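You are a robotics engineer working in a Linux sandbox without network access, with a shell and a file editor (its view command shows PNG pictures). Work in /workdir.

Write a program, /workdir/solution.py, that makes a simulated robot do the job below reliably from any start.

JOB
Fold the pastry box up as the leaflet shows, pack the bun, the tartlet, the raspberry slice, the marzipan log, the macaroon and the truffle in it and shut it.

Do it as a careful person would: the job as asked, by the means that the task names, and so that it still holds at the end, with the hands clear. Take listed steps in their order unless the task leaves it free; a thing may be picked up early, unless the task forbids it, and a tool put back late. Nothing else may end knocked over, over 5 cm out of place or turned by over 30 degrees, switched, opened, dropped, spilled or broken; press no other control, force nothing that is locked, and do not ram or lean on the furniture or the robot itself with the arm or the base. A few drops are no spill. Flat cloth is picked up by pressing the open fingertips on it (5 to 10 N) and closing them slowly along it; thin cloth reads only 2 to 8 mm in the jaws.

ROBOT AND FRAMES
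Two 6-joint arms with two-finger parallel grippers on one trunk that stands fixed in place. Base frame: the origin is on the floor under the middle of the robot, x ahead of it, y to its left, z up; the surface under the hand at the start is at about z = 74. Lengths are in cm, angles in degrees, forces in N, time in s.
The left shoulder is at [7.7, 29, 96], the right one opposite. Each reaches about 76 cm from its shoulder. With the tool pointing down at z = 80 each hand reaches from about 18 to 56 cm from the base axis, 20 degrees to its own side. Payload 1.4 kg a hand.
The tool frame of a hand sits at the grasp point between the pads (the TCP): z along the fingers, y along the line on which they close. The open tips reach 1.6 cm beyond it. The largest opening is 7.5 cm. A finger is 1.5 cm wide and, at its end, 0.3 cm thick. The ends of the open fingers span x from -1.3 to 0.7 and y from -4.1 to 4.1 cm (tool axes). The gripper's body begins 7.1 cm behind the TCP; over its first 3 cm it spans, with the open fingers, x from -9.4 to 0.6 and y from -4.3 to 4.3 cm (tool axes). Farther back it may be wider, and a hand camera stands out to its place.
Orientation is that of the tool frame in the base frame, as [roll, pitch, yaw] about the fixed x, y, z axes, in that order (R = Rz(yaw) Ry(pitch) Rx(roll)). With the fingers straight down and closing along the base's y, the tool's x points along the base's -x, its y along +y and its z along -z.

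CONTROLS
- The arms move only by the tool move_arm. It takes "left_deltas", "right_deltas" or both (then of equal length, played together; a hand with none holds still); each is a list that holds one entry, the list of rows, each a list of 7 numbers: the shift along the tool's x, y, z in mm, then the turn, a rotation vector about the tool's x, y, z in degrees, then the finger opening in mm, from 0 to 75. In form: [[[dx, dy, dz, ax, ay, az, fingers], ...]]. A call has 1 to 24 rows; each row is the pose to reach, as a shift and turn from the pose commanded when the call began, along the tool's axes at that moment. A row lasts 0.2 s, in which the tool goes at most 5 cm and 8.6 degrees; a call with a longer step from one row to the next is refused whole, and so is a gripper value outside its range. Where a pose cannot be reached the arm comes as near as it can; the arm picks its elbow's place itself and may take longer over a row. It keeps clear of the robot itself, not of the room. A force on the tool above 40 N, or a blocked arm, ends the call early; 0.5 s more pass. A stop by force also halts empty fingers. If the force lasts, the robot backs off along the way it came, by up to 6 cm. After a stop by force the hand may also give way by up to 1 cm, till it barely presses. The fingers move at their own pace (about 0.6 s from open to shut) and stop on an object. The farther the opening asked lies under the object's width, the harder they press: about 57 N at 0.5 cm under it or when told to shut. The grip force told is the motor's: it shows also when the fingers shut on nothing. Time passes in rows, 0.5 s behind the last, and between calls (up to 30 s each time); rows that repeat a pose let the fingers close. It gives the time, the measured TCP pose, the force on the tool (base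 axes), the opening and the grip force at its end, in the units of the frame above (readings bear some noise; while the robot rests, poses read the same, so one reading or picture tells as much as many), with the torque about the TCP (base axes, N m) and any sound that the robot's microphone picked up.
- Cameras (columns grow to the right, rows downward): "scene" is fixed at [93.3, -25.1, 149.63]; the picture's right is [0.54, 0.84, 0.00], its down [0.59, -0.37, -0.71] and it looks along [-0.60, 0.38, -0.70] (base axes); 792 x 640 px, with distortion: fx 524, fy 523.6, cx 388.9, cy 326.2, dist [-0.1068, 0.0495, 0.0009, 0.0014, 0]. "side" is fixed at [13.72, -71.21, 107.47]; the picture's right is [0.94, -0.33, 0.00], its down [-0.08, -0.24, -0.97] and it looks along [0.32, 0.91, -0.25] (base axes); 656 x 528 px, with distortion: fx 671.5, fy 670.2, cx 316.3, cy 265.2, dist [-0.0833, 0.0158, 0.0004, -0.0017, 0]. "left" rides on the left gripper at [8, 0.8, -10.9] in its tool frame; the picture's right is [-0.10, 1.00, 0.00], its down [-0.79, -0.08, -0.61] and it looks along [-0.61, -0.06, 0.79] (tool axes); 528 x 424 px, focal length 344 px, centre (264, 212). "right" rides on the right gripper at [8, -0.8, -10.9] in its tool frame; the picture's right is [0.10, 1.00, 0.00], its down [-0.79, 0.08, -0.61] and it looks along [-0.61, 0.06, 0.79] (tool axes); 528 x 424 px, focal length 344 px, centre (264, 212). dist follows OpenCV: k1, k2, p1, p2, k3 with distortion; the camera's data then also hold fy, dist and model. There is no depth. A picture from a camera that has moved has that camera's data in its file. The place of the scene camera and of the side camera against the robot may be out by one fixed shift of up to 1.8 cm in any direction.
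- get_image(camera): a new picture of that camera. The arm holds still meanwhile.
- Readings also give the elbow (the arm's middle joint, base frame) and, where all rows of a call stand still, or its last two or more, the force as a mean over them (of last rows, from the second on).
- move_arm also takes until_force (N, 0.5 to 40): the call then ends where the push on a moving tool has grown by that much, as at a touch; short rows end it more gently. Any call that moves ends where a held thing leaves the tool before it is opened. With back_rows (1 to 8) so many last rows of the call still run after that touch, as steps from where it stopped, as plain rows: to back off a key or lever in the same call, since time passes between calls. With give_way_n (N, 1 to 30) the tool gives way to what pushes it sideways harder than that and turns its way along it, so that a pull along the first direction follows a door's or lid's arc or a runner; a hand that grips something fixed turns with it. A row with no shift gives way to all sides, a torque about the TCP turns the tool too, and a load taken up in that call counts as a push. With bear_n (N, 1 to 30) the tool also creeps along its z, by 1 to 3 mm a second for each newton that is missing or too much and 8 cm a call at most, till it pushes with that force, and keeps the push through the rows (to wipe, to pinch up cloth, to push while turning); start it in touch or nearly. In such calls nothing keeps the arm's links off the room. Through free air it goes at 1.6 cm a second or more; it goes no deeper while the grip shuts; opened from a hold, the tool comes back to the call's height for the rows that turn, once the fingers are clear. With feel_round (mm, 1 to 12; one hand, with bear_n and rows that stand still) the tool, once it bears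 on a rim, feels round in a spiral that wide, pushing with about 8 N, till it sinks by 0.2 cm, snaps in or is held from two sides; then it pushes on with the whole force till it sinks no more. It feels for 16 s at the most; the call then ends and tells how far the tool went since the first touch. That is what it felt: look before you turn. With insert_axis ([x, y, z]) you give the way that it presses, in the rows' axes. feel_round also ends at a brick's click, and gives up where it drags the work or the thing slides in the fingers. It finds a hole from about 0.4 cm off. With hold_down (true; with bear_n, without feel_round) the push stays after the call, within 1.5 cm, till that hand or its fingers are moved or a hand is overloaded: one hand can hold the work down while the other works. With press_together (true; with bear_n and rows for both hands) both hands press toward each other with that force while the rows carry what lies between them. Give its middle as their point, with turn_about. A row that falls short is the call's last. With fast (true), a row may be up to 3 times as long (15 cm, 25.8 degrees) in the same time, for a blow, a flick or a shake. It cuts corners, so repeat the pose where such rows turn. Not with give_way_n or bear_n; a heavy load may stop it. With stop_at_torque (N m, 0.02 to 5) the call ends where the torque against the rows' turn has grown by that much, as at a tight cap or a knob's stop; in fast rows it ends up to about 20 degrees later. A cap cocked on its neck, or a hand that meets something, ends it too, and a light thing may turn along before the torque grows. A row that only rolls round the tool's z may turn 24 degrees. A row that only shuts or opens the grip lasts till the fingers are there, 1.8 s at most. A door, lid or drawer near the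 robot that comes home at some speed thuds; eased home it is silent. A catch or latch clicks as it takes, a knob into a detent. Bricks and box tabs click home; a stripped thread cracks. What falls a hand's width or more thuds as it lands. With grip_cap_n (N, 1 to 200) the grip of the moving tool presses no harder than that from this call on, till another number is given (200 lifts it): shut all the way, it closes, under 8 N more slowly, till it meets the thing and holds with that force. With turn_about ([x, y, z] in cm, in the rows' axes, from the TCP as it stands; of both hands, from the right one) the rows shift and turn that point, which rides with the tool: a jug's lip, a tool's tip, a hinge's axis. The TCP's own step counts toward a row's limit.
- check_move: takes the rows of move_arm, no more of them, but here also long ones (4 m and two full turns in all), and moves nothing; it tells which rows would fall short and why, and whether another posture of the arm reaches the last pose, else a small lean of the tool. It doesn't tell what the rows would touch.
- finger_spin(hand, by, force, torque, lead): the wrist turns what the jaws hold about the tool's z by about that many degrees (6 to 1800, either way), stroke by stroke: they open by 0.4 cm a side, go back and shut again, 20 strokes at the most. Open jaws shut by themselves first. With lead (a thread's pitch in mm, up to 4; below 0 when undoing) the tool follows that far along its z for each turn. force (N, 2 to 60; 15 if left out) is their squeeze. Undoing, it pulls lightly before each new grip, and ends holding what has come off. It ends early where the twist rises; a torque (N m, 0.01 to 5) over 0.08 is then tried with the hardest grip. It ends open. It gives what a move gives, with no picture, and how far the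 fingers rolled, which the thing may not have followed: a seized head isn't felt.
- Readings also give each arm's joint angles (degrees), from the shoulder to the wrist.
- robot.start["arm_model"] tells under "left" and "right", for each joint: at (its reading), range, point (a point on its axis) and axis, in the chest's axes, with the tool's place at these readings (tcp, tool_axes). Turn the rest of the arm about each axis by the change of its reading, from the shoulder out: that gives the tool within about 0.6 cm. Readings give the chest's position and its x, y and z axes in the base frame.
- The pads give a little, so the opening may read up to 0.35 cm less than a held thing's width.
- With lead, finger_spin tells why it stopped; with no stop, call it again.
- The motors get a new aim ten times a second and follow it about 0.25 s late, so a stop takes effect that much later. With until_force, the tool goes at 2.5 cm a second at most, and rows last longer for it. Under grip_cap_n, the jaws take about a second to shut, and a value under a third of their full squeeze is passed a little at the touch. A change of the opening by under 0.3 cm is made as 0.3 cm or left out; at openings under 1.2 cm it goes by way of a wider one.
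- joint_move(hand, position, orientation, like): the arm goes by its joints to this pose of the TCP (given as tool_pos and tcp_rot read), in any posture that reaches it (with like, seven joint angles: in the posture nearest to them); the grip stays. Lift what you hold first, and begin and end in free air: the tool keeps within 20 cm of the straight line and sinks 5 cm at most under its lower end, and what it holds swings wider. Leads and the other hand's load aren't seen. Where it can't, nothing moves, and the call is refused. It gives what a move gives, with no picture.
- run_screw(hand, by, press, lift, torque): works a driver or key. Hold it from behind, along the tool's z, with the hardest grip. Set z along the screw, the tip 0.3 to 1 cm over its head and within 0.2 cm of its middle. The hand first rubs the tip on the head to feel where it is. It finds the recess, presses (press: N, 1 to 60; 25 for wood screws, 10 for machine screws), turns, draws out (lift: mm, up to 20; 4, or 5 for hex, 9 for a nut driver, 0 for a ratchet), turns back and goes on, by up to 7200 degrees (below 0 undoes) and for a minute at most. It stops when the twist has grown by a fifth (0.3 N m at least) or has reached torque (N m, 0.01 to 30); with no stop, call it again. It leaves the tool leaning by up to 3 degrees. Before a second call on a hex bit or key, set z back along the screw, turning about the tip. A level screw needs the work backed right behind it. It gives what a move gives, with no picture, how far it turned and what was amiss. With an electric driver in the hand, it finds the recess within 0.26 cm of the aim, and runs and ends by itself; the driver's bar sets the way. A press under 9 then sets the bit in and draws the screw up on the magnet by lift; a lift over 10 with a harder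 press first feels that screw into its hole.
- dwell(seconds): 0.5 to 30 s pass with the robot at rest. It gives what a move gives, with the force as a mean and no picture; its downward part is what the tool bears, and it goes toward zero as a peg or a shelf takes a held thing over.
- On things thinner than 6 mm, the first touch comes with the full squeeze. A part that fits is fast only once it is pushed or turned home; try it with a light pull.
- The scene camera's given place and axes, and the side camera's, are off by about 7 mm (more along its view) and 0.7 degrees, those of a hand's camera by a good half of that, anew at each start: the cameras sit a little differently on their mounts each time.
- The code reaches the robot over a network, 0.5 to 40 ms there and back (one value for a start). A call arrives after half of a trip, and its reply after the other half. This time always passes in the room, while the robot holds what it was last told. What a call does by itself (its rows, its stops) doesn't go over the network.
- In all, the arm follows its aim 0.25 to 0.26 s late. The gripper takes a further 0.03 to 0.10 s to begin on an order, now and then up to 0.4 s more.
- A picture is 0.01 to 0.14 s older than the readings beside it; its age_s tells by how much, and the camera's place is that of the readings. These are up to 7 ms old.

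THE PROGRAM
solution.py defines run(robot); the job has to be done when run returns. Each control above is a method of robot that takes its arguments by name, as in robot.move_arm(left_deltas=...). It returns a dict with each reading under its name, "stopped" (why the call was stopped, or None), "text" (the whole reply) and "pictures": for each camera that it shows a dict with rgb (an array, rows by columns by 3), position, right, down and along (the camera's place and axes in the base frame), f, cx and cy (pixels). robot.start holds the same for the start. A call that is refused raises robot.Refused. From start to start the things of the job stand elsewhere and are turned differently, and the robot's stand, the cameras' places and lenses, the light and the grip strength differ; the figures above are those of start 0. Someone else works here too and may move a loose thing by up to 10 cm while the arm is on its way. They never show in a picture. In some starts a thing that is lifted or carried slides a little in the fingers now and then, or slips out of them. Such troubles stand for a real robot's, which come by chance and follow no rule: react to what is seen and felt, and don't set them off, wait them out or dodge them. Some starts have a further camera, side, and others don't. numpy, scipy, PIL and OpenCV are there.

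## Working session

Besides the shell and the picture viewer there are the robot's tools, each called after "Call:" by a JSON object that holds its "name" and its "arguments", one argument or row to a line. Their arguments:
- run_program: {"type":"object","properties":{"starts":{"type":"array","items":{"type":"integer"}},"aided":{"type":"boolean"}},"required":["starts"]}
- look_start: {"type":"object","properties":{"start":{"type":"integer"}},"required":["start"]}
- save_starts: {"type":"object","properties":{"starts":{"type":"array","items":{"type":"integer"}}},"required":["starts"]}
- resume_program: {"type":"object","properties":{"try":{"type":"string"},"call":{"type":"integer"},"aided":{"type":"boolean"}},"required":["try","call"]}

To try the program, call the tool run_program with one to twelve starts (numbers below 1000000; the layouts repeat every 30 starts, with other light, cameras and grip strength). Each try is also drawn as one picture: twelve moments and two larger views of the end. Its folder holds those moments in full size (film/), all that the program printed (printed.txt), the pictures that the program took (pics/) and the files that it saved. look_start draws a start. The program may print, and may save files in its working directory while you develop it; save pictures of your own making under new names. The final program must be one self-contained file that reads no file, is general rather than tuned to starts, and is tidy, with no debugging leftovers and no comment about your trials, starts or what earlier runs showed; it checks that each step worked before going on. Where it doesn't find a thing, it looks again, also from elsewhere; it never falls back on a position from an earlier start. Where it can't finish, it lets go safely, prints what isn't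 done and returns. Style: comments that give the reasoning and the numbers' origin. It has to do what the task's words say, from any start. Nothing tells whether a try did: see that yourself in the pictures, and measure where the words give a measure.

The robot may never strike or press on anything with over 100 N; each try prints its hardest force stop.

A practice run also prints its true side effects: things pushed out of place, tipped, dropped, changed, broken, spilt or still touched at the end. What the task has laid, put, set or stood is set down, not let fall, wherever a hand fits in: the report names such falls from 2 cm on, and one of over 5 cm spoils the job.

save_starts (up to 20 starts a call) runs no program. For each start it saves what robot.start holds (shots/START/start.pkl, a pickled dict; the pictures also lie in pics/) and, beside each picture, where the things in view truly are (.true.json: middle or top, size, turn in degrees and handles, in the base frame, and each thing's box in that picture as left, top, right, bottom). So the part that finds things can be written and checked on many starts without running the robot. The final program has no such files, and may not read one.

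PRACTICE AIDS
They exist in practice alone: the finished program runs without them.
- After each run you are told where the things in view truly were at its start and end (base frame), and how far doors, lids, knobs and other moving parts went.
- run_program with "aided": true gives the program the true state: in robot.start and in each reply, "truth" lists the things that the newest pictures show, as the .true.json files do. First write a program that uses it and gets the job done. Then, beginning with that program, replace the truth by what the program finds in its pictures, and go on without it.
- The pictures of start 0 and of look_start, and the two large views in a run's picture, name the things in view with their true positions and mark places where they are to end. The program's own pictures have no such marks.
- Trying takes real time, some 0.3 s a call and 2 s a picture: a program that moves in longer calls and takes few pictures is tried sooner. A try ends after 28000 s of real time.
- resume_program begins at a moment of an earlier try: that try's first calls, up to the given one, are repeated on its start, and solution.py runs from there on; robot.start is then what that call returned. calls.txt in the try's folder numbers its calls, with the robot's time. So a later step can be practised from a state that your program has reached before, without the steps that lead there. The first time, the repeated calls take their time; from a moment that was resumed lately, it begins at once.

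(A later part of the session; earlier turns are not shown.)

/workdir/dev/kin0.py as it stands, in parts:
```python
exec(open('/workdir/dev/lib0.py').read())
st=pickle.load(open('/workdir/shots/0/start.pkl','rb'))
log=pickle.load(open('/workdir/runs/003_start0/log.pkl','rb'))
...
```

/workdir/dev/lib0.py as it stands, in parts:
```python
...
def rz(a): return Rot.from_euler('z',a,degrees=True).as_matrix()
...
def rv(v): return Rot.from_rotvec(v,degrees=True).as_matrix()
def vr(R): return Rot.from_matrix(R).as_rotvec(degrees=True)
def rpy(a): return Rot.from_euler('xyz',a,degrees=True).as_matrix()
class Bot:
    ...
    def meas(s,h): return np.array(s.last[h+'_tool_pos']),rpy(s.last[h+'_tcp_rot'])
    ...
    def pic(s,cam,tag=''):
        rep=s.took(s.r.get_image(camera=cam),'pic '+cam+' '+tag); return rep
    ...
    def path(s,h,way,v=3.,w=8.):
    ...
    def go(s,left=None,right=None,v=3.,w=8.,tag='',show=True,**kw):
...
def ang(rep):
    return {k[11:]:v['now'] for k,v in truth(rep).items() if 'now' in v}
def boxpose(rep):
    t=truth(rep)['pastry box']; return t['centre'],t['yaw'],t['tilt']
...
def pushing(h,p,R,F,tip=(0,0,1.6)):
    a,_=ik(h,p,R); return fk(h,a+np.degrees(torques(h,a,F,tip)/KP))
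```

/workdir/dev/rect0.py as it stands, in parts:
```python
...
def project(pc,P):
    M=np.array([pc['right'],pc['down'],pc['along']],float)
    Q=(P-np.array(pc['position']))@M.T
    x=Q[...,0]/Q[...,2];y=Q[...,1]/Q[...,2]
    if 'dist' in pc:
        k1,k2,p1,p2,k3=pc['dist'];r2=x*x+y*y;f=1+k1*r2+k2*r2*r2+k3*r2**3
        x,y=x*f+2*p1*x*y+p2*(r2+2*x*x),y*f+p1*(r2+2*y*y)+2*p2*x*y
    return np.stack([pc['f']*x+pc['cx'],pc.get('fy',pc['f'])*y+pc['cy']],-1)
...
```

```bash
cd /workdir; ls; ls dev runs; cat dev/lib0.py; cat dev/e6.py
```

```text
dev
pics
runs
shots
solution.py
start0
dev:
e1.py
e2.py
e3.py
e4.py
e5.py
e6.py
fitk.py
kin0.py
lib0.py
mont.py
rect0.py
rect1.py
rect2.py

runs:
003_start0
004_start18
005_start18
006_start18
007_start18
008_start18
009_start22
010_start22
011_start22
012_start18
import numpy as np, pickle, time
from scipy.spatial.transform import Rotation as Rot
np.set_printoptions(precision=2, suppress=True, linewidth=160)
DOWN=np.diag([-1.,1,-1])
def rz(a): return Rot.from_euler('z',a,degrees=True).as_matrix()
def ry(a): return Rot.from_euler('y',a,degrees=True).as_matrix()
def rx(a): return Rot.from_euler('x',a,degrees=True).as_matrix()
def rv(v): return Rot.from_rotvec(v,degrees=True).as_matrix()
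def vr(R): return Rot.from_matrix(R).as_rotvec(degrees=True)
def rpy(a): return Rot.from_euler('xyz',a,degrees=True).as_matrix()
class Bot:
    def __init__(s,robot):
        s.r=robot; s.last=robot.start; s.log=[]; s.n=0
        s.cmd={h:s.meas(h) for h in('left','right')}
        s.op={h:min(75,robot.start[h+'_opening']*10) for h in('left','right')}
    def meas(s,h): return np.array(s.last[h+'_tool_pos']),rpy(s.last[h+'_tcp_rot'])
    def took(s,rep,tag=''):
        s.n+=1
        if 'left_tool_pos' in rep: s.last=rep
        s.log.append((tag,{k:v for k,v in rep.items()},{h:s.cmd[h] for h in s.cmd}))
        return rep
    def pic(s,cam,tag=''):
        rep=s.took(s.r.get_image(camera=cam),'pic '+cam+' '+tag); return rep
    def save(s): pickle.dump(s.log,open('log.pkl','wb'))
    def path(s,h,way,v=3.,w=8.):
        p0,R0=s.cmd[h]; o0=s.op[h]; out=[]
        for q in way:
            p,R,o=(list(q)+[None,None])[:3]
            p=p0 if p is None else np.array(p,float); R=R0 if R is None else R; o=o0 if o is None else o
            d=vr(R0.T@R); n=max(1,int(np.ceil(max(np.linalg.norm(p-p0)/v,np.linalg.norm(d)/w)-1e-6)))
            for i in range(1,n+1): out.append((p0+(p-p0)*i/n,R0@rv(d*i/n),o))
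            p0,R0,o0=p,R,o
        return out
    def go(s,left=None,right=None,v=3.,w=8.,tag='',show=True,**kw):
        P={h:s.path(h,x,v,w) for h,x in(('left',left),('right',right)) if x is not None}
        n=max(len(x) for x in P.values())
        for h in P: P[h]+= [P[h][-1]]*(n-len(P[h]))
        for i in range(0,n,24):
            a={}
            for h in P:
                p0,R0=s.cmd[h]
                a[h+'_deltas']=[[[*map(float,10*R0.T@(p-p0)),*map(float,vr(R0.T@R)),float(o)] for p,R,o in P[h][i:i+24]]]
            rep=s.r.move_arm(**a,**kw)
            for h in P:
                p,R,o=P[h][i:i+24][-1]; s.cmd[h]=(p,R); s.op[h]=o
            s.took(rep,tag)
            odd=[l for l in rep['text'].split('\n') if not l.startswith(('t:','left_','right_','chest','left joints allow','right joints allow','stopped','stops so far'))]
            if odd: print('NOTE',odd)
            if any('reach' in l for l in odd):
                for h in P: s.cmd[h]=s.meas(h)
            if rep['stopped']:
                print('STOPPED',rep['stopped'])
                for h in P: s.cmd[h]=s.meas(h)
                break
        if show:
            for h in P:
                p,R=s.meas(h)
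                print(f"[{s.n}] {tag} t={rep['t']} {h} pos",p,'meas-cmd',p-s.cmd[h][0],vr(R@s.cmd[h][1].T),'F',rep[h+'_force'],'op',rep[h+'_opening'])
        return rep
def truth(rep): return {t['name']:t for t in rep['truth']} if isinstance(rep['truth'],list) else {t['name']:t for t in rep['truth']['things']}
SG={'left':1,'right':-1}
def ik(h,p,R):
    W=np.array(p,float)-R@[4.4,0,16.63]-[6,30*SG[h],95.99]
    a1=np.degrees(np.arctan2(W[1],W[0]))
    ph,a5,a6=Rot.from_matrix(rz(-a1)@R@DOWN).as_euler('YXZ',degrees=True)
    V=rz(-a1)@W-[2,0,0]-ry(ph)@[0,0,-7.4]
    d=np.hypot(V[0],V[2]); L1,L2=26.4,np.hypot(24.5,6)
    c=(d*d-L1*L1-L2*L2)/(2*L1*L2); e=np.degrees(np.arccos(np.clip(c,-1,1)))
    a2=np.degrees(np.arctan2(V[0],V[2])-np.arctan2(L2*np.sin(np.radians(e)),L1+L2*np.cos(np.radians(e))))
    a3=e-(90-np.degrees(np.arctan2(6,24.5)))
    return np.array([a1,a2,a3,ph-a2-a3,a5,a6]),d
def reach(h,p,R):
    a,d=ik(h,p,R)
    return min((51.3-d)*4,-2-a[3],a[3]+178,88-abs(a[4]),118-abs(a[5]),85-a[2])
def ang(rep):
    return {k[11:]:v['now'] for k,v in truth(rep).items() if 'now' in v}
def boxpose(rep):
    t=truth(rep)['pastry box']; return t['centre'],t['yaw'],t['tilt']
def settle(b,h,p,R=None,n=2,tag='settle'):
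    for i in range(n):
        m,Rm=b.meas(h); e=np.array(p)-m
        if np.linalg.norm(e)<.1: break
        b.go(**{h:[(b.cmd[h][0]+e,b.cmd[h][1])]},show=False)
    print(tag,h,'err',b.meas(h)[0]-p,'meas-cmd',b.meas(h)[0]-b.cmd[h][0])

def run(robot):
    b=Bot(robot)
    try: main(robot,b)
    finally: b.save()
KP=np.array([80,80,80,10,10,10.])
def fk(h,a,full=False):
    p=np.array([6,30*SG[h],95.99]); ax=[];pt=[]
    R=rz(a[0]); ax.append([0,0,1]); pt.append(p)
    p=p+R@[2,0,0]
    for i,l in ((1,[0,0,26.4]),(2,[24.5,0,6]),(3,[0,0,-7.4])):
        ax.append(R[:,1]); pt.append(p); R=R@ry(a[i]); p=p+R@l
    ax.append(R[:,0]); pt.append(p); R=R@rx(a[4]); ax.append(R[:,2]); pt.append(p); R=R@rz(a[5])@DOWN
    t=p+R@[4.4,0,16.63]
    return (t,R,np.array(ax,float),np.array(pt)) if full else (t,R)
def torques(h,a,F,tip=(0,0,1.6)):
    t,R,ax,pt=fk(h,a,True); return np.cross(ax,t+R@tip-pt)@np.array(F,float)/100
def pushing(h,p,R,F,tip=(0,0,1.6)):
    a,_=ik(h,p,R); return fk(h,a+np.degrees(torques(h,a,F,tip)/KP))
def main(robot,b):
    def frame():
        c,yaw,_=boxpose(b.last); return np.array([c[0],c[1],74.]),rz(yaw),rz(yaw+90)@DOWN
    c,Rb,D=frame()
    W=lambda x,y,z: c+Rb@[x,y,z]
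    lean=lambda a,R: Rb@ry(a)@Rb.T@R
    DR=lean(25,D)
    b.go(left=[(W(-12,0,15),D,75)],right=[(W(7,0,15),DR,0)],show=False)
    b.go(left=[(W(-12,0,5),D,75)],right=[(W(6,0,4),DR,0)],show=False)
    b.go(right=[(W(6,0,1.7),DR,0),(*pushing('right',W(6,0,1.7),DR,[0,0,-20]),0)],v=.7); 
    tip=np.array([0,3.75,1.6])
    def st(x,z,F=(0,0,0),v=.2,n=1,show=True):
        r=b.go(left=[(*pushing('left',W(x,0,z)-R@tip,R,Rb@F,tip),75)]*n,v=v,w=1 if v<1 else 8,show=False); p,Rm=b.meas('left')
        A=ang(r).get('left side',-9)
        if show: print(round(x,2),round(z,2),'tip',Rb.T@(p+Rm@tip-c),'rot',Rb.T@vr(Rm@R.T),'F',Rb.T@r.get('left_mean force',r['left_force']),A)
        return A
    for la,N in ((-8,5),(-8,10),(-16,8)):
      c,Rb,D=frame(); R=lean(la,D); print('====',la,N,boxpose(b.last))
      st(-15,3,v=2,show=False); st(-15,0,(0,0,-2),v=1); st(-13.9,0,(1,0,-2)); st(-13.9,0,(N,0,-2),v=.3); b.pic('left'); best=0
      for a in (2,5,8,12,16,20,25,30,35,40,50,60):
        A=st(-9.15-4.8*np.cos(np.radians(a)),4.8*np.sin(np.radians(a)),Rb.T@Rb@ry(a)@[N,0,1.5+min(a,15)*.2])
        if a in (20,40,60): b.pic('left')
        best=max(best,A)
        if a>10 and A<1.3 or A<best-2: break
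      A=st(-18,6,v=2)
      if A>5: return
    print('single hand')
    b.go(right=[(W(6,0,10),DR,0),(W(20,0,15),DR,0)],show=False)
    for N,P in ((6,12),(12,20)):
      c,Rb,D=frame(); R=lean(-2.5,D); print('====',N,P,boxpose(b.last))
      tipB=np.array([0,-3.4,1.6])
      b.go(left=[(W(-7.2,0,4)-R@[0,-3.75,1.6],R,75)],show=False)
      b.go(left=[(W(-7.2,0,.3)-R@[0,-3.75,1.6],R,75)],v=.5,show=False)
      def s2(a,o,**kw):
        Ra=lean(a-2.5,D)
        r=b.go(left=[(*pushing('left',W(-7.2,0,.3)-Ra@tipB,Ra,[0,0,-P],tipB),o)]*3,v=.4,w=1,show=False,**kw); p,Rm=b.meas('left'); w=r['left_opening']/2
        print(a,'A',Rb.T@(p+Rm@[0,w,1.6]-c),'B',Rb.T@(p+Rm@[0,-w,1.6]-c),'rot',Rb.T@vr(Rm@D.T),r['left_opening'],r['left_grasp_force'],ang(r).get('left side'),boxpose(r)[0]); return ang(r).get('left side')
      s2(0,75); s2(0,0,grip_cap_n=N); b.pic('left'); best=0
      for a in (3,6,9,12,16,20,25,30):
        A=s2(a,0); best=max(best,A)
        if A<best-2 or b.last['left_opening']<1: break
      b.pic('left')
      r=b.go(left=[(None,None,75)]*3+[(W(-12,0,8),D,75)],show=False); print(ang(r))
      if ang(r)['left side']>5: return
```

View /workdir/start0/pics/000_scene.png

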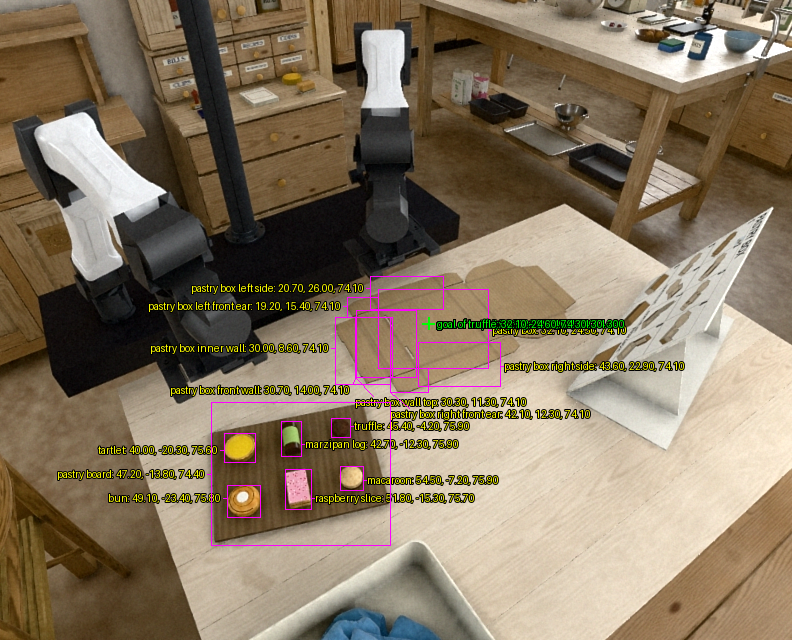

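```bash
cd /workdir
cat dev/mont.py; ls runs/012_start18 runs/012_start18/film runs/012_start18/pics; python dev/mont.py 2 1 start0/pics/000_side.png start0/pics/000_left.png
```

```text
import sys
from PIL import Image, ImageDraw
def mont(files,out,cols=3,scale=1.0):
    ims=[Image.open(f).convert('RGB') for f in files]
    w=int(max(i.width for i in ims)*scale); h=int(max(i.height for i in ims)*scale)
    W=Image.new('RGB',(w*min(cols,len(ims)),h*((len(ims)+cols-1)//cols)))
    for k,(i,f) in enumerate(zip(ims,files)):
        s=min(w/i.width,h/i.height); i=i.resize((int(i.width*s),int(i.height*s)),Image.LANCZOS)
        d=ImageDraw.Draw(i); d.rectangle((0,0,110,12),fill=(0,0,0)); d.text((2,0),f.split('/')[-1][:-4],fill=(255,255,0))
        W.paste(i,((k%cols)*w,(k//cols)*h))
    W.save(out)
if __name__=='__main__':
    mont(sys.argv[3:],'/tmp/m.png',int(sys.argv[1]),float(sys.argv[2]))
runs/012_start18:
calls.txt
film
film.png
log.pkl
pics
printed.txt
solution.py

runs/012_start18/film:
00_0s.png
01_15s.png
02_21s.png
03_35s.png
04_41s.png
05_53s.png
06_58s.png
07_70s.png
08_76s.png
09_90s.png
10_95s.png
11_102s.png

runs/012_start18/pics:
000_left.json
000_left.png
000_right.json
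000_right.png
000_scene.json
000_scene.png
000_side.json
000_side.png
010_left.json
010_left.png
022_left.json
022_left.png
030_left.json
030_left.png
040_left.json
040_left.png
048_left.json
048_left.png
058_left.json
058_left.png
063_left.json
063_left.png
071_left.json
071_left.png
079_left.json
079_left.png
```

View /tmp/m.png

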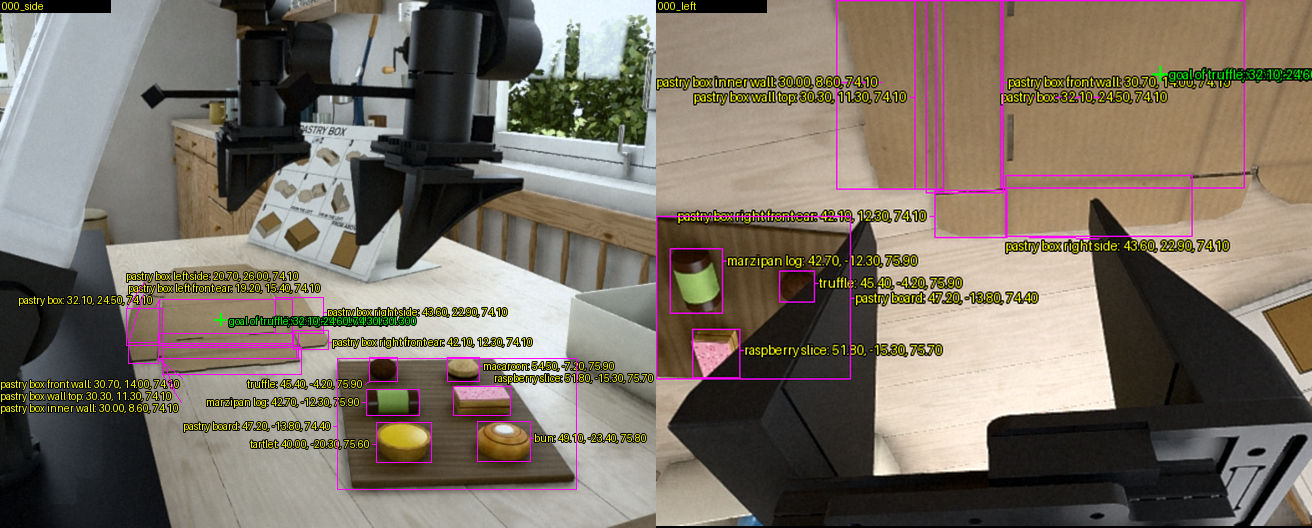

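```bash
cd /workdir; cat dev/rect0.py; cat > /tmp/f.py <<'E'
import sys; sys.path.insert(0,'dev')
import pickle,numpy as np,cv2
from rect0 import project
from lib0 import *
s=pickle.load(open('shots/0/start.pkl','rb'))
pc=s['pictures']['side']
p=np.array(s['right_tool_pos']);R=rpy(s['right_tcp_rot'])
S=30
xs=np.arange(-13,13,1/S); zs=np.arange(-24,4,1/S)
X,Z=np.meshgrid(xs,zs)
P=p+np.stack([X,0*X-3.75,Z],-1)@R.T
uv=project(pc,P.reshape(-1,3)).reshape(*X.shape,2).astype(np.float32)
im=cv2.remap(pc['rgb'],uv[...,0],uv[...,1],cv2.INTER_CUBIC)
im=(255*(im/255.)**.55).astype(np.uint8)
for x in range(-12,13,2):
    cv2.line(im,(int((x+13)*S),0),(int((x+13)*S),im.shape[0]),(255,255,0) if x else (255,0,0),1); cv2.putText(im,str(x),(int((x+13)*S)+2,12),0,.4,(255,0,0))
for z in range(-22,4,2):
    cv2.line(im,(0,int((z+24)*S)),(im.shape[1],int((z+24)*S)),(255,255,0) if z else (255,0,0),1); cv2.putText(im,str(z),(2,int((z+24)*S)-2),0,.4,(255,0,0))
cv2.imwrite('/tmp/m.png',im[...,::-1])
E
python /tmp/f.py
```

```text
exec(open('/workdir/dev/lib0.py').read())
import cv2,json,glob
def project(pc,P):
    M=np.array([pc['right'],pc['down'],pc['along']],float)
    Q=(P-np.array(pc['position']))@M.T
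    x=Q[...,0]/Q[...,2];y=Q[...,1]/Q[...,2]
    if 'dist' in pc:
        k1,k2,p1,p2,k3=pc['dist'];r2=x*x+y*y;f=1+k1*r2+k2*r2*r2+k3*r2**3
        x,y=x*f+2*p1*x*y+p2*(r2+2*x*x),y*f+p1*(r2+2*y*y)+2*p2*x*y
    return np.stack([pc['f']*x+pc['cx'],pc.get('fy',pc['f'])*y+pc['cy']],-1)
def rect(pc,c,yaw,S=12,z=74.3,X=(-18,18),Y=(-23,37)):
    xs=np.arange(X[0],X[1],1/S);ys=np.arange(Y[1],Y[0],-1/S)
    g=np.stack([*np.meshgrid(xs,ys),np.zeros((len(ys),len(xs)))],-1)@rz(yaw).T+[c[0],c[1],z]
    uv=project(pc,g).astype(np.float32)
    return cv2.remap(pc['rgb'],uv[...,0],uv[...,1],cv2.INTER_CUBIC)
if __name__=='__main__':
    ims=[]
    for s in (0,5,14,19):
        st=pickle.load(open(f'/workdir/shots/{s}/start.pkl','rb'))
        t=json.load(open(f'/workdir/shots/{s}/pics/000_scene.true.json'))['things'][0]
        ims.append(rect(st['pictures']['scene'],t['centre'],t['yaw']))
    cv2.imwrite('/tmp/a.png',np.hstack(ims)[...,::-1])
```

View /tmp/m.png

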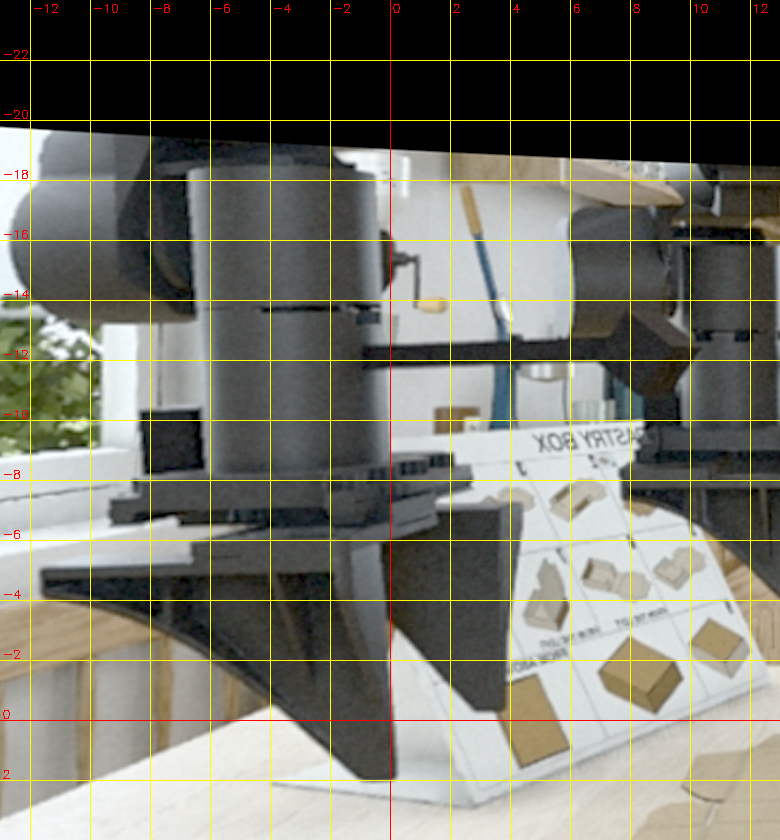

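```bash
cd /workdir; sed -n '/single hand/,$p' runs/012_start18/printed.txt | cut -c1-220; python - <<'E'
import pickle
L=pickle.load(open('/workdir/runs/012_start18/log.pkl','rb'))
print(L[-3][1]['text'][:1500] if 'text' in L[-3][1] else '')
print(L[-4][1]['text'][:1500])
E
```

```text
single hand
==== 6 12 ([36.9, 5.0, 74.1], -81.0, 0)
0 A [-14.83  -0.04  -0.03] B [-7.33 -0.07  0.19] rot [-0.2 -1.7 -0.2] 7.5 0.0 1.1 [36.9, 5.0, 74.1]
0 A [-13.92  -0.05  -0.01] B [-7.76 -0.05  0.19] rot [-0.2 -1.8  0. ] 6.16 5.9 1.4 [36.9, 5.2, 74.1]
3 A [-13.86  -0.07   0.23] B [-7.7  -0.07  0.19] rot [-0.   0.4  0. ] 6.16 5.0 4.4 [36.9, 5.2, 74.1]
6 A [-13.8   -0.08   0.51] B [-7.65 -0.09  0.19] rot [-0.3   3.   -0.01] 6.16 4.3 7.8 [36.9, 5.2, 74.1]
9 A [-11.72   0.13   0.5 ] B [-8.65  0.15  0.19] rot [0.38 5.8  0.32] 3.08 0.3 1.9 [36.8, 5.9, 74.1]
{'left side': 1.9, 'left front ear': -0.0, 'left back ear': 0.0, 'right side': 0.1, 'front wall': 0.0, 'back wall': -0.0, 'wall top': -0.0, 'right back ear': 0.1}
==== 12 20 ([36.8, 5.9, 74.2], -81.0, 0)
0 A [-14.8   -0.14  -0.14] B [-7.33 -0.16  0.08] rot [ 0.1 -1.7 -0.1] 7.48 0.1 1.9 [36.8, 5.9, 74.1]
0 A [-13.97  -0.14  -0.17] B [-7.53 -0.15  0.07] rot [ 0.1 -2.1 -0.1] 6.44 7.8 1.9 [36.8, 6.1, 74.1]
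3 A [-13.91  -0.15   0.13] B [-7.5  -0.15  0.09] rot [-0.1  0.3 -0. ] 6.41 13.8 5.1 [36.8, 6.1, 74.1]
6 A [-13.86  -0.16   0.42] B [-7.49 -0.16  0.08] rot [-0.2   3.1  -0.01] 6.38 13.4 9.0 [36.8, 6.1, 74.1]
9 A [-13.78  -0.15   0.75] B [-7.45 -0.14  0.09] rot [-0.6   5.9   0.07] 6.36 11.4 12.9 [36.8, 6.1, 74.1]
12 A [-13.66  -0.16   1.1 ] B [-7.41 -0.15  0.11] rot [-0.81  9.    0.14] 6.33 9.7 17.2 [36.8, 6.1, 74.1]
16 A [-13.51  -0.14   1.49] B [-7.4  -0.15  0.11] rot [-0.51 12.7   0.04] 6.27 7.2 22.3 [36.8, 6.1, 74.1]
20 A [-12.41  -0.13   1.5 ] B [-7.89 -0.1   0.12] rot [-0.16 16.9   0.38] 4.73 0.0 7.4 [36.8, 6.1, 74.1]
{'left side': 7.4, 'left back ear': 0.0, 'left front ear': -0.0, 'right side': 0.1, 'back wall': 0.0, 'front wall': 0.0, 'wall top': -0.0, 'right back ear': 0.1}
t: 98.7
left_tool_pos: [35.18, 15.45, 76.34]
left_tcp_rot: [163.1, -0.1, -170.6]
left_force: [-2.0, 1.0, 18.1]
left_mean force: [-2.42, 2.09, 17.56]
left_wrist_torque: [-0.42, -0.01, -0.14]
left_opening: 4.73
left_grasp_force: 0.0
left_joint angles: [28.5, 44.3, 0.0, 97.1, 49.2, 103.2, 39.1]
left_elbow: [23.99, 20.3, 114.9]
right_tool_pos: [40.16, -14.44, 88.69]
right_tcp_rot: [155.3, -0.5, -170.3]
right_force: [0.4, -0.2, -1.2]
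right_mean force: [0.23, 0.04, -0.8]
right_wrist_torque: [-0.05, 0.0, -0.02]
right_opening: 0.0
right_grasp_force: 35.5
right_joint angles: [13.4, 33.3, 0.0, 86.4, 59.1, 65.3, 4.1]
right_elbow: [22.02, -26.2, 118.1]
left joints allow a turn about the tool's z of: [160.0, -70.0]
chest position: [-0.02, -0.01, 95.99]
chest axes: [[1.0, 0.0, 0.0002], [0.0, 1.0, 0.0001], [-0.0002, -0.0001, 1.0]]
t: 97.0
left_tool_pos: [35.09, 15.86, 76.36]
left_tcp_rot: [167.3, -0.5, -170.9]
left_force: [-2.8, 1.0, 19.9]
left_mean force: [-2.53, 2.49, 19.21]
left_wrist_torque: [-0.87, -0.18, 0.02]
left_opening: 6.27
left_grasp_force: 7.2
left_joint angles: [26.5, 41.6, 0.0, 101.1, 45.1, 100.0, 36.3]
left_elbow: [23.5, 21.3, 115.68]
right_tool_pos: [40.16, -14.44, 88.68]
right_tcp_rot: [155.3, -0.5, -170.3]
right_force: [0.8, -0.2, -1.6]
right_mean force: [0.09, 0.54, -0.46]
right_wrist_torque: [-0.08, -0.01, -0.03]
right_opening: 0.0
right_grasp_force: 35.4
right_joint angles: [13.4, 33.3, 0.0, 86.4, 59.1, 65.3, 4.1]
right_elbow: [22.02, -26.2, 118.1]
left joints allow a turn about the tool's z of: [160.0, -80.0]
chest position: [-0.02, 0.0, 95.99]
chest axes: [[1.0, 0.0, 0.0002], [0.0, 1.0, 0.0001], [-0.0002, -0.0001, 1.0]]
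```

```bash
cd /workdir; python - <<'E'
import json,glob
for s in range(30):
    T={}
    for c in ('scene','side','left','right'):
        for t in json.load(open(f'shots/{s}/pics/000_{c}.true.json'))['things']: T[t['name']]=t
    b=T['pastry box'];d=T['pastry board']
    oth={k:(v['centre'][:2],v.get('yaw')) for k,v in T.items() if not k.startswith('pastry b') and k not in('bun','tartlet','raspberry slice','marzipan log','macaroon','truffle')}
    print(s,b['centre'][:2],b['yaw'],'| board',d['centre'][:2],d['yaw'],oth)
print(json.dumps(T['pastry box'])); print(json.dumps([v for k,v in T.items() if 'now' in v][0]))
E
```

```text
0 [32.1, 24.5] -8.0 | board [47.2, -13.8] 162.0 {}Traceback (most recent call last):
  File "<stdin>", line 6, in <module>
KeyError: 'pastry board'
```

```bash
cd /workdir; python - <<'E'
import json,glob
for s in range(30):
    T={}
    for c in ('scene','side','left','right'):
        for t in json.load(open(f'shots/{s}/pics/000_{c}.true.json'))['things']: T[t['name']]=t
    b=T['pastry box'];d=T.get('pastry board',{'centre':[0,0],'yaw':None})
    P=[T[k]['centre'][:2] for k in('bun','tartlet','raspberry slice','marzipan log','macaroon','truffle') if k in T]
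    print(s,b['centre'][:2],b['yaw'],'| board',d['centre'][:2],d['yaw'],'x',min(p[0] for p in P),max(p[0] for p in P),'y',min(p[1] for p in P),max(p[1] for p in P))
print(json.dumps(T['pastry box'])); print(json.dumps([v for k,v in T.items() if 'now' in v][0]))
E
```

```text
0 [32.1, 24.5] -8.0 | board [47.2, -13.8] 162.0 x 40.0 54.5 y -23.4 -4.2
1 [43.3, 36.1] -12.0 | board [0, 0] None x 47.8 59.8 y -14.3 3.9
2 [42.6, 13.8] -84.0 | board [41.4, -19.4] -117.0 x 31.7 51.2 y -27.6 -11.3
3 [37.6, 29.9] -104.0 | board [0, 0] None x 38.6 52.8 y -15.6 3.5
4 [43.9, 24.2] -102.0 | board [47.8, -4.1] -86.0 x 39.0 56.5 y -9.5 1.2
5 [49.2, 13.3] 2.0 | board [44.6, -20.6] -64.0 x 34.9 54.4 y -28.6 -12.6
6 [38.5, 13.4] -102.0 | board [0, 0] None x 47.6 58.8 y -29.4 -11.5
7 [34.0, 19.3] 24.0 | board [0, 0] None x 43.3 62.8 y -31.7 -15.4
8 [34.6, 22.0] -97.0 | board [42.4, -8.7] -111.0 x 32.8 52.1 y -16.2 -1.2
9 [33.6, 20.1] -109.0 | board [33.7, -25.4] -20.0 x 26.3 41.1 y -35.0 -15.8
10 [41.6, 25.3] -88.0 | board [0, 0] None x 28.4 47.7 y -11.0 4.2
11 [29.8, 14.9] -24.0 | board [33.6, -28.4] 140.0 x 24.4 42.8 y -38.0 -18.8
12 [40.7, 25.4] -108.0 | board [0, 0] None x 28.3 41.8 y -19.6 -0.8
13 [45.7, 24.9] -1.0 | board [0, 0] None x 48.4 67.9 y -25.6 -8.7
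14 [41.2, 24.9] -86.0 | board [33.3, -6.6] 9.0 x 27.3 39.3 y -15.7 2.6
15 [45.1, 24.0] -93.0 | board [0, 0] None x 46.2 65.6 y -18.9 -3.3
16 [35.6, 22.9] 8.0 | board [0, 0] None x 30.2 49.7 y -22.9 -6.0
17 [40.8, 26.6] -99.0 | board [39.2, -11.3] 162.0 x 32.0 46.4 y -20.9 -1.7
18 [37.1, 5.6] -80.0 | board [31.0, -26.6] 103.0 x 21.6 40.4 y -33.2 -20.0
19 [44.1, 20.4] 36.0 | board [44.9, -13.0] 94.0 x 36.1 53.6 y -18.3 -7.6
20 [42.0, 15.9] -92.0 | board [46.0, -19.4] -35.0 x 37.2 54.8 y -29.1 -9.7
21 [30.0, 27.5] -27.0 | board [0, 0] None x 33.8 52.2 y -11.1 1.1
22 [40.8, 15.5] -17.0 | board [45.3, -20.9] -70.0 x 35.7 54.9 y -28.3 -13.5
23 [40.3, 18.9] -96.0 | board [33.4, -9.0] -78.0 x 24.1 42.7 y -15.5 -2.6
24 [41.5, 37.7] 38.0 | board [0, 0] None x 40.7 60.1 y -11.1 6.9
25 [47.8, 22.2] 19.0 | board [47.2, -21.0] -159.0 x 39.7 54.7 y -30.6 -11.3
26 [46.3, 25.8] 11.0 | board [44.7, -7.3] 61.0 x 34.9 54.5 y -15.6 1.0
27 [44.3, 17.4] -90.0 | board [0, 0] None x 49.5 66.9 y -28.3 -8.8
28 [44.1, 26.8] 16.0 | board [0, 0] None x 47.3 64.5 y -12.3 -2.4
29 [41.9, 23.5] -96.0 | board [31.3, -11.3] -7.0 x 25.5 37.1 y -20.3 -2.3
{"name": "pastry box", "centre": [41.9, 23.5, 74.1], "size": [18.3, 16.3, 0.3], "yaw": -96.0, "tilt": 0, "foot_top_z": [74.0, 74.3], "box": [462, 100, 528, 208]}
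{"name": "pastry box right front ear", "centre": [30.0, 13.2, 74.1], "handles": [[27.8, 13.8, 74.1]], "moves": "turns", "axis": [0.11, 0.99, 0.0], "pivot": [32.9, 12.8, 74.1], "now": -0.0, "shut_open": [90.0, 0.0], "box": [498, 32, 528, 85]}
```

```bash
cd /workdir; cat > dev/lib1.py <<'E'
def unit(v): v=np.array(v,float); return v/np.linalg.norm(v)
UP=np.array([0,0,1.])
def frame(b):
    c,yaw,_=boxpose(b.last); return np.array([c[0],c[1],74.]),rz(yaw)
def tool(y,z=(0,0,-1)):
    z=unit(z); y=unit(y-np.dot(y,z)*z); return np.column_stack([np.cross(y,z),y,z])
def pinch(b,h,c,u,L,name,sg,P=20,over=20,pics=False,clear=1.0):
    """c crease point on the table, u outward; finger A on tool sg*y"""
    R0=tool(sg*u); ax=np.cross(u,UP)   # positive turn about ax lifts the outer end
    def pose(bb,phi,o,F,dz=.3):
        R=rv(ax*phi)@R0; tip=np.array([0,-sg*(o/2+.15),1.6]); p=c-u*(bb+.15)+UP*dz-R@tip
        return (*pushing(h,p,R,F,tip),o*10) if F is not None else (p,R,o*10)
    def show(t,r):
        p,R=b.meas(h); o=r[h+'_opening']; A=p+R@[0,sg*o/2,1.6]-c; B=p+R@[0,-sg*o/2,1.6]-c
        print(f"{t:8s} A {A@u:.2f} {A[2]:.2f} B {B@u:.2f} {B[2]:.2f} roll {vr(R@R0.T)@ax:.1f} o {o} g {r[h+'_grasp_force']} F {np.array(r[h+'_force'])@u:.0f} {r[h+'_force'][2]:.0f} ang {ang(r).get(name)}",boxpose(r))
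    G=lambda way,**k: b.go(**{h:way},show=False,**k)
    bb=7.5-L-clear; F=[0,0,-P]
    G([pose(bb,-2.5,7.5,None,8),pose(bb,-2.5,7.5,None,2)])
    r=G([pose(bb,-2.5,7.5,None),pose(bb,-2.5,7.5,F)],v=.7); show('press',r)
    p=pose(bb,-2.5,7.5-clear,F)
    r=G([(p[0],p[1],0)]*5,grip_cap_n=10); show('close',r)
    o=r[h+'_opening']; b0=o-L
    if pics: b.pic(h)
    b.op[h]=o*10
    pb,Rb=b.meas(h); bb=-(pb+Rb@[0,-sg*o/2,1.6]-c)@u
    for th in (15,30,45,60):
        t=np.radians(th); sl=.3+.3*th/30; bi=b0-sl+.3
        x,z=bi+L*np.cos(t),L*np.sin(t); phi=np.degrees(np.arctan2(z,x)); oo=np.hypot(x,z)-.3
        r=G([pose(bb-sl+.3,phi-2.5,oo,F)],w=3,grip_cap_n=200); show(f'th {th}',r)
        if pics and th==60: b.pic(h)
    F=[0,0,-12]; bb=bb-sl+.3
    r=G([pose(bb,phi-2.5,oo+.5,F),pose(bb,0,oo+.5,F)],w=8); show('unroll',r)
    for o,ph in ((4,0),(3,0),(2,4),(1.3,12)):
        r=G([pose(bb,ph,o,F)],w=4,v=.4); show(f'o {o}',r)
    r=G([pose(.4,over,.8,[0,0,-6]),pose(.15,over,0,[0,0,-6]),pose(.15,over,0,[0,0,-6])],w=4,v=.4,grip_cap_n=20); show('over',r)
    if pics: b.pic(h)
    r=G([pose(.15,over,0,None,.6),pose(.15,0,0,None,.6),pose(1,0,2.5,None,.6),pose(1,0,2.5,None,.6),pose(1,0,2.5,None,8)],w=8,v=2); show('free',r)
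E
cat > dev/e7.py <<'E'
def main(robot,b):
    c,Rb=frame(b); h='left'
    pinch(b,h,c+Rb@[-9.15,-1,0],Rb@[-1,0,0],4.8,'left side',1,pics=True); b.pic(h); print(ang(b.last))
    c,Rb=frame(b)
    pinch(b,h,c+Rb@[9.15,-1,0],Rb@[1,0,0],4.8,'right side',-1,over=25); b.pic(h); print(ang(b.last))
E
cat dev/lib0.py dev/lib1.py dev/e7.py > solution.py
```

```text
(no output)
```

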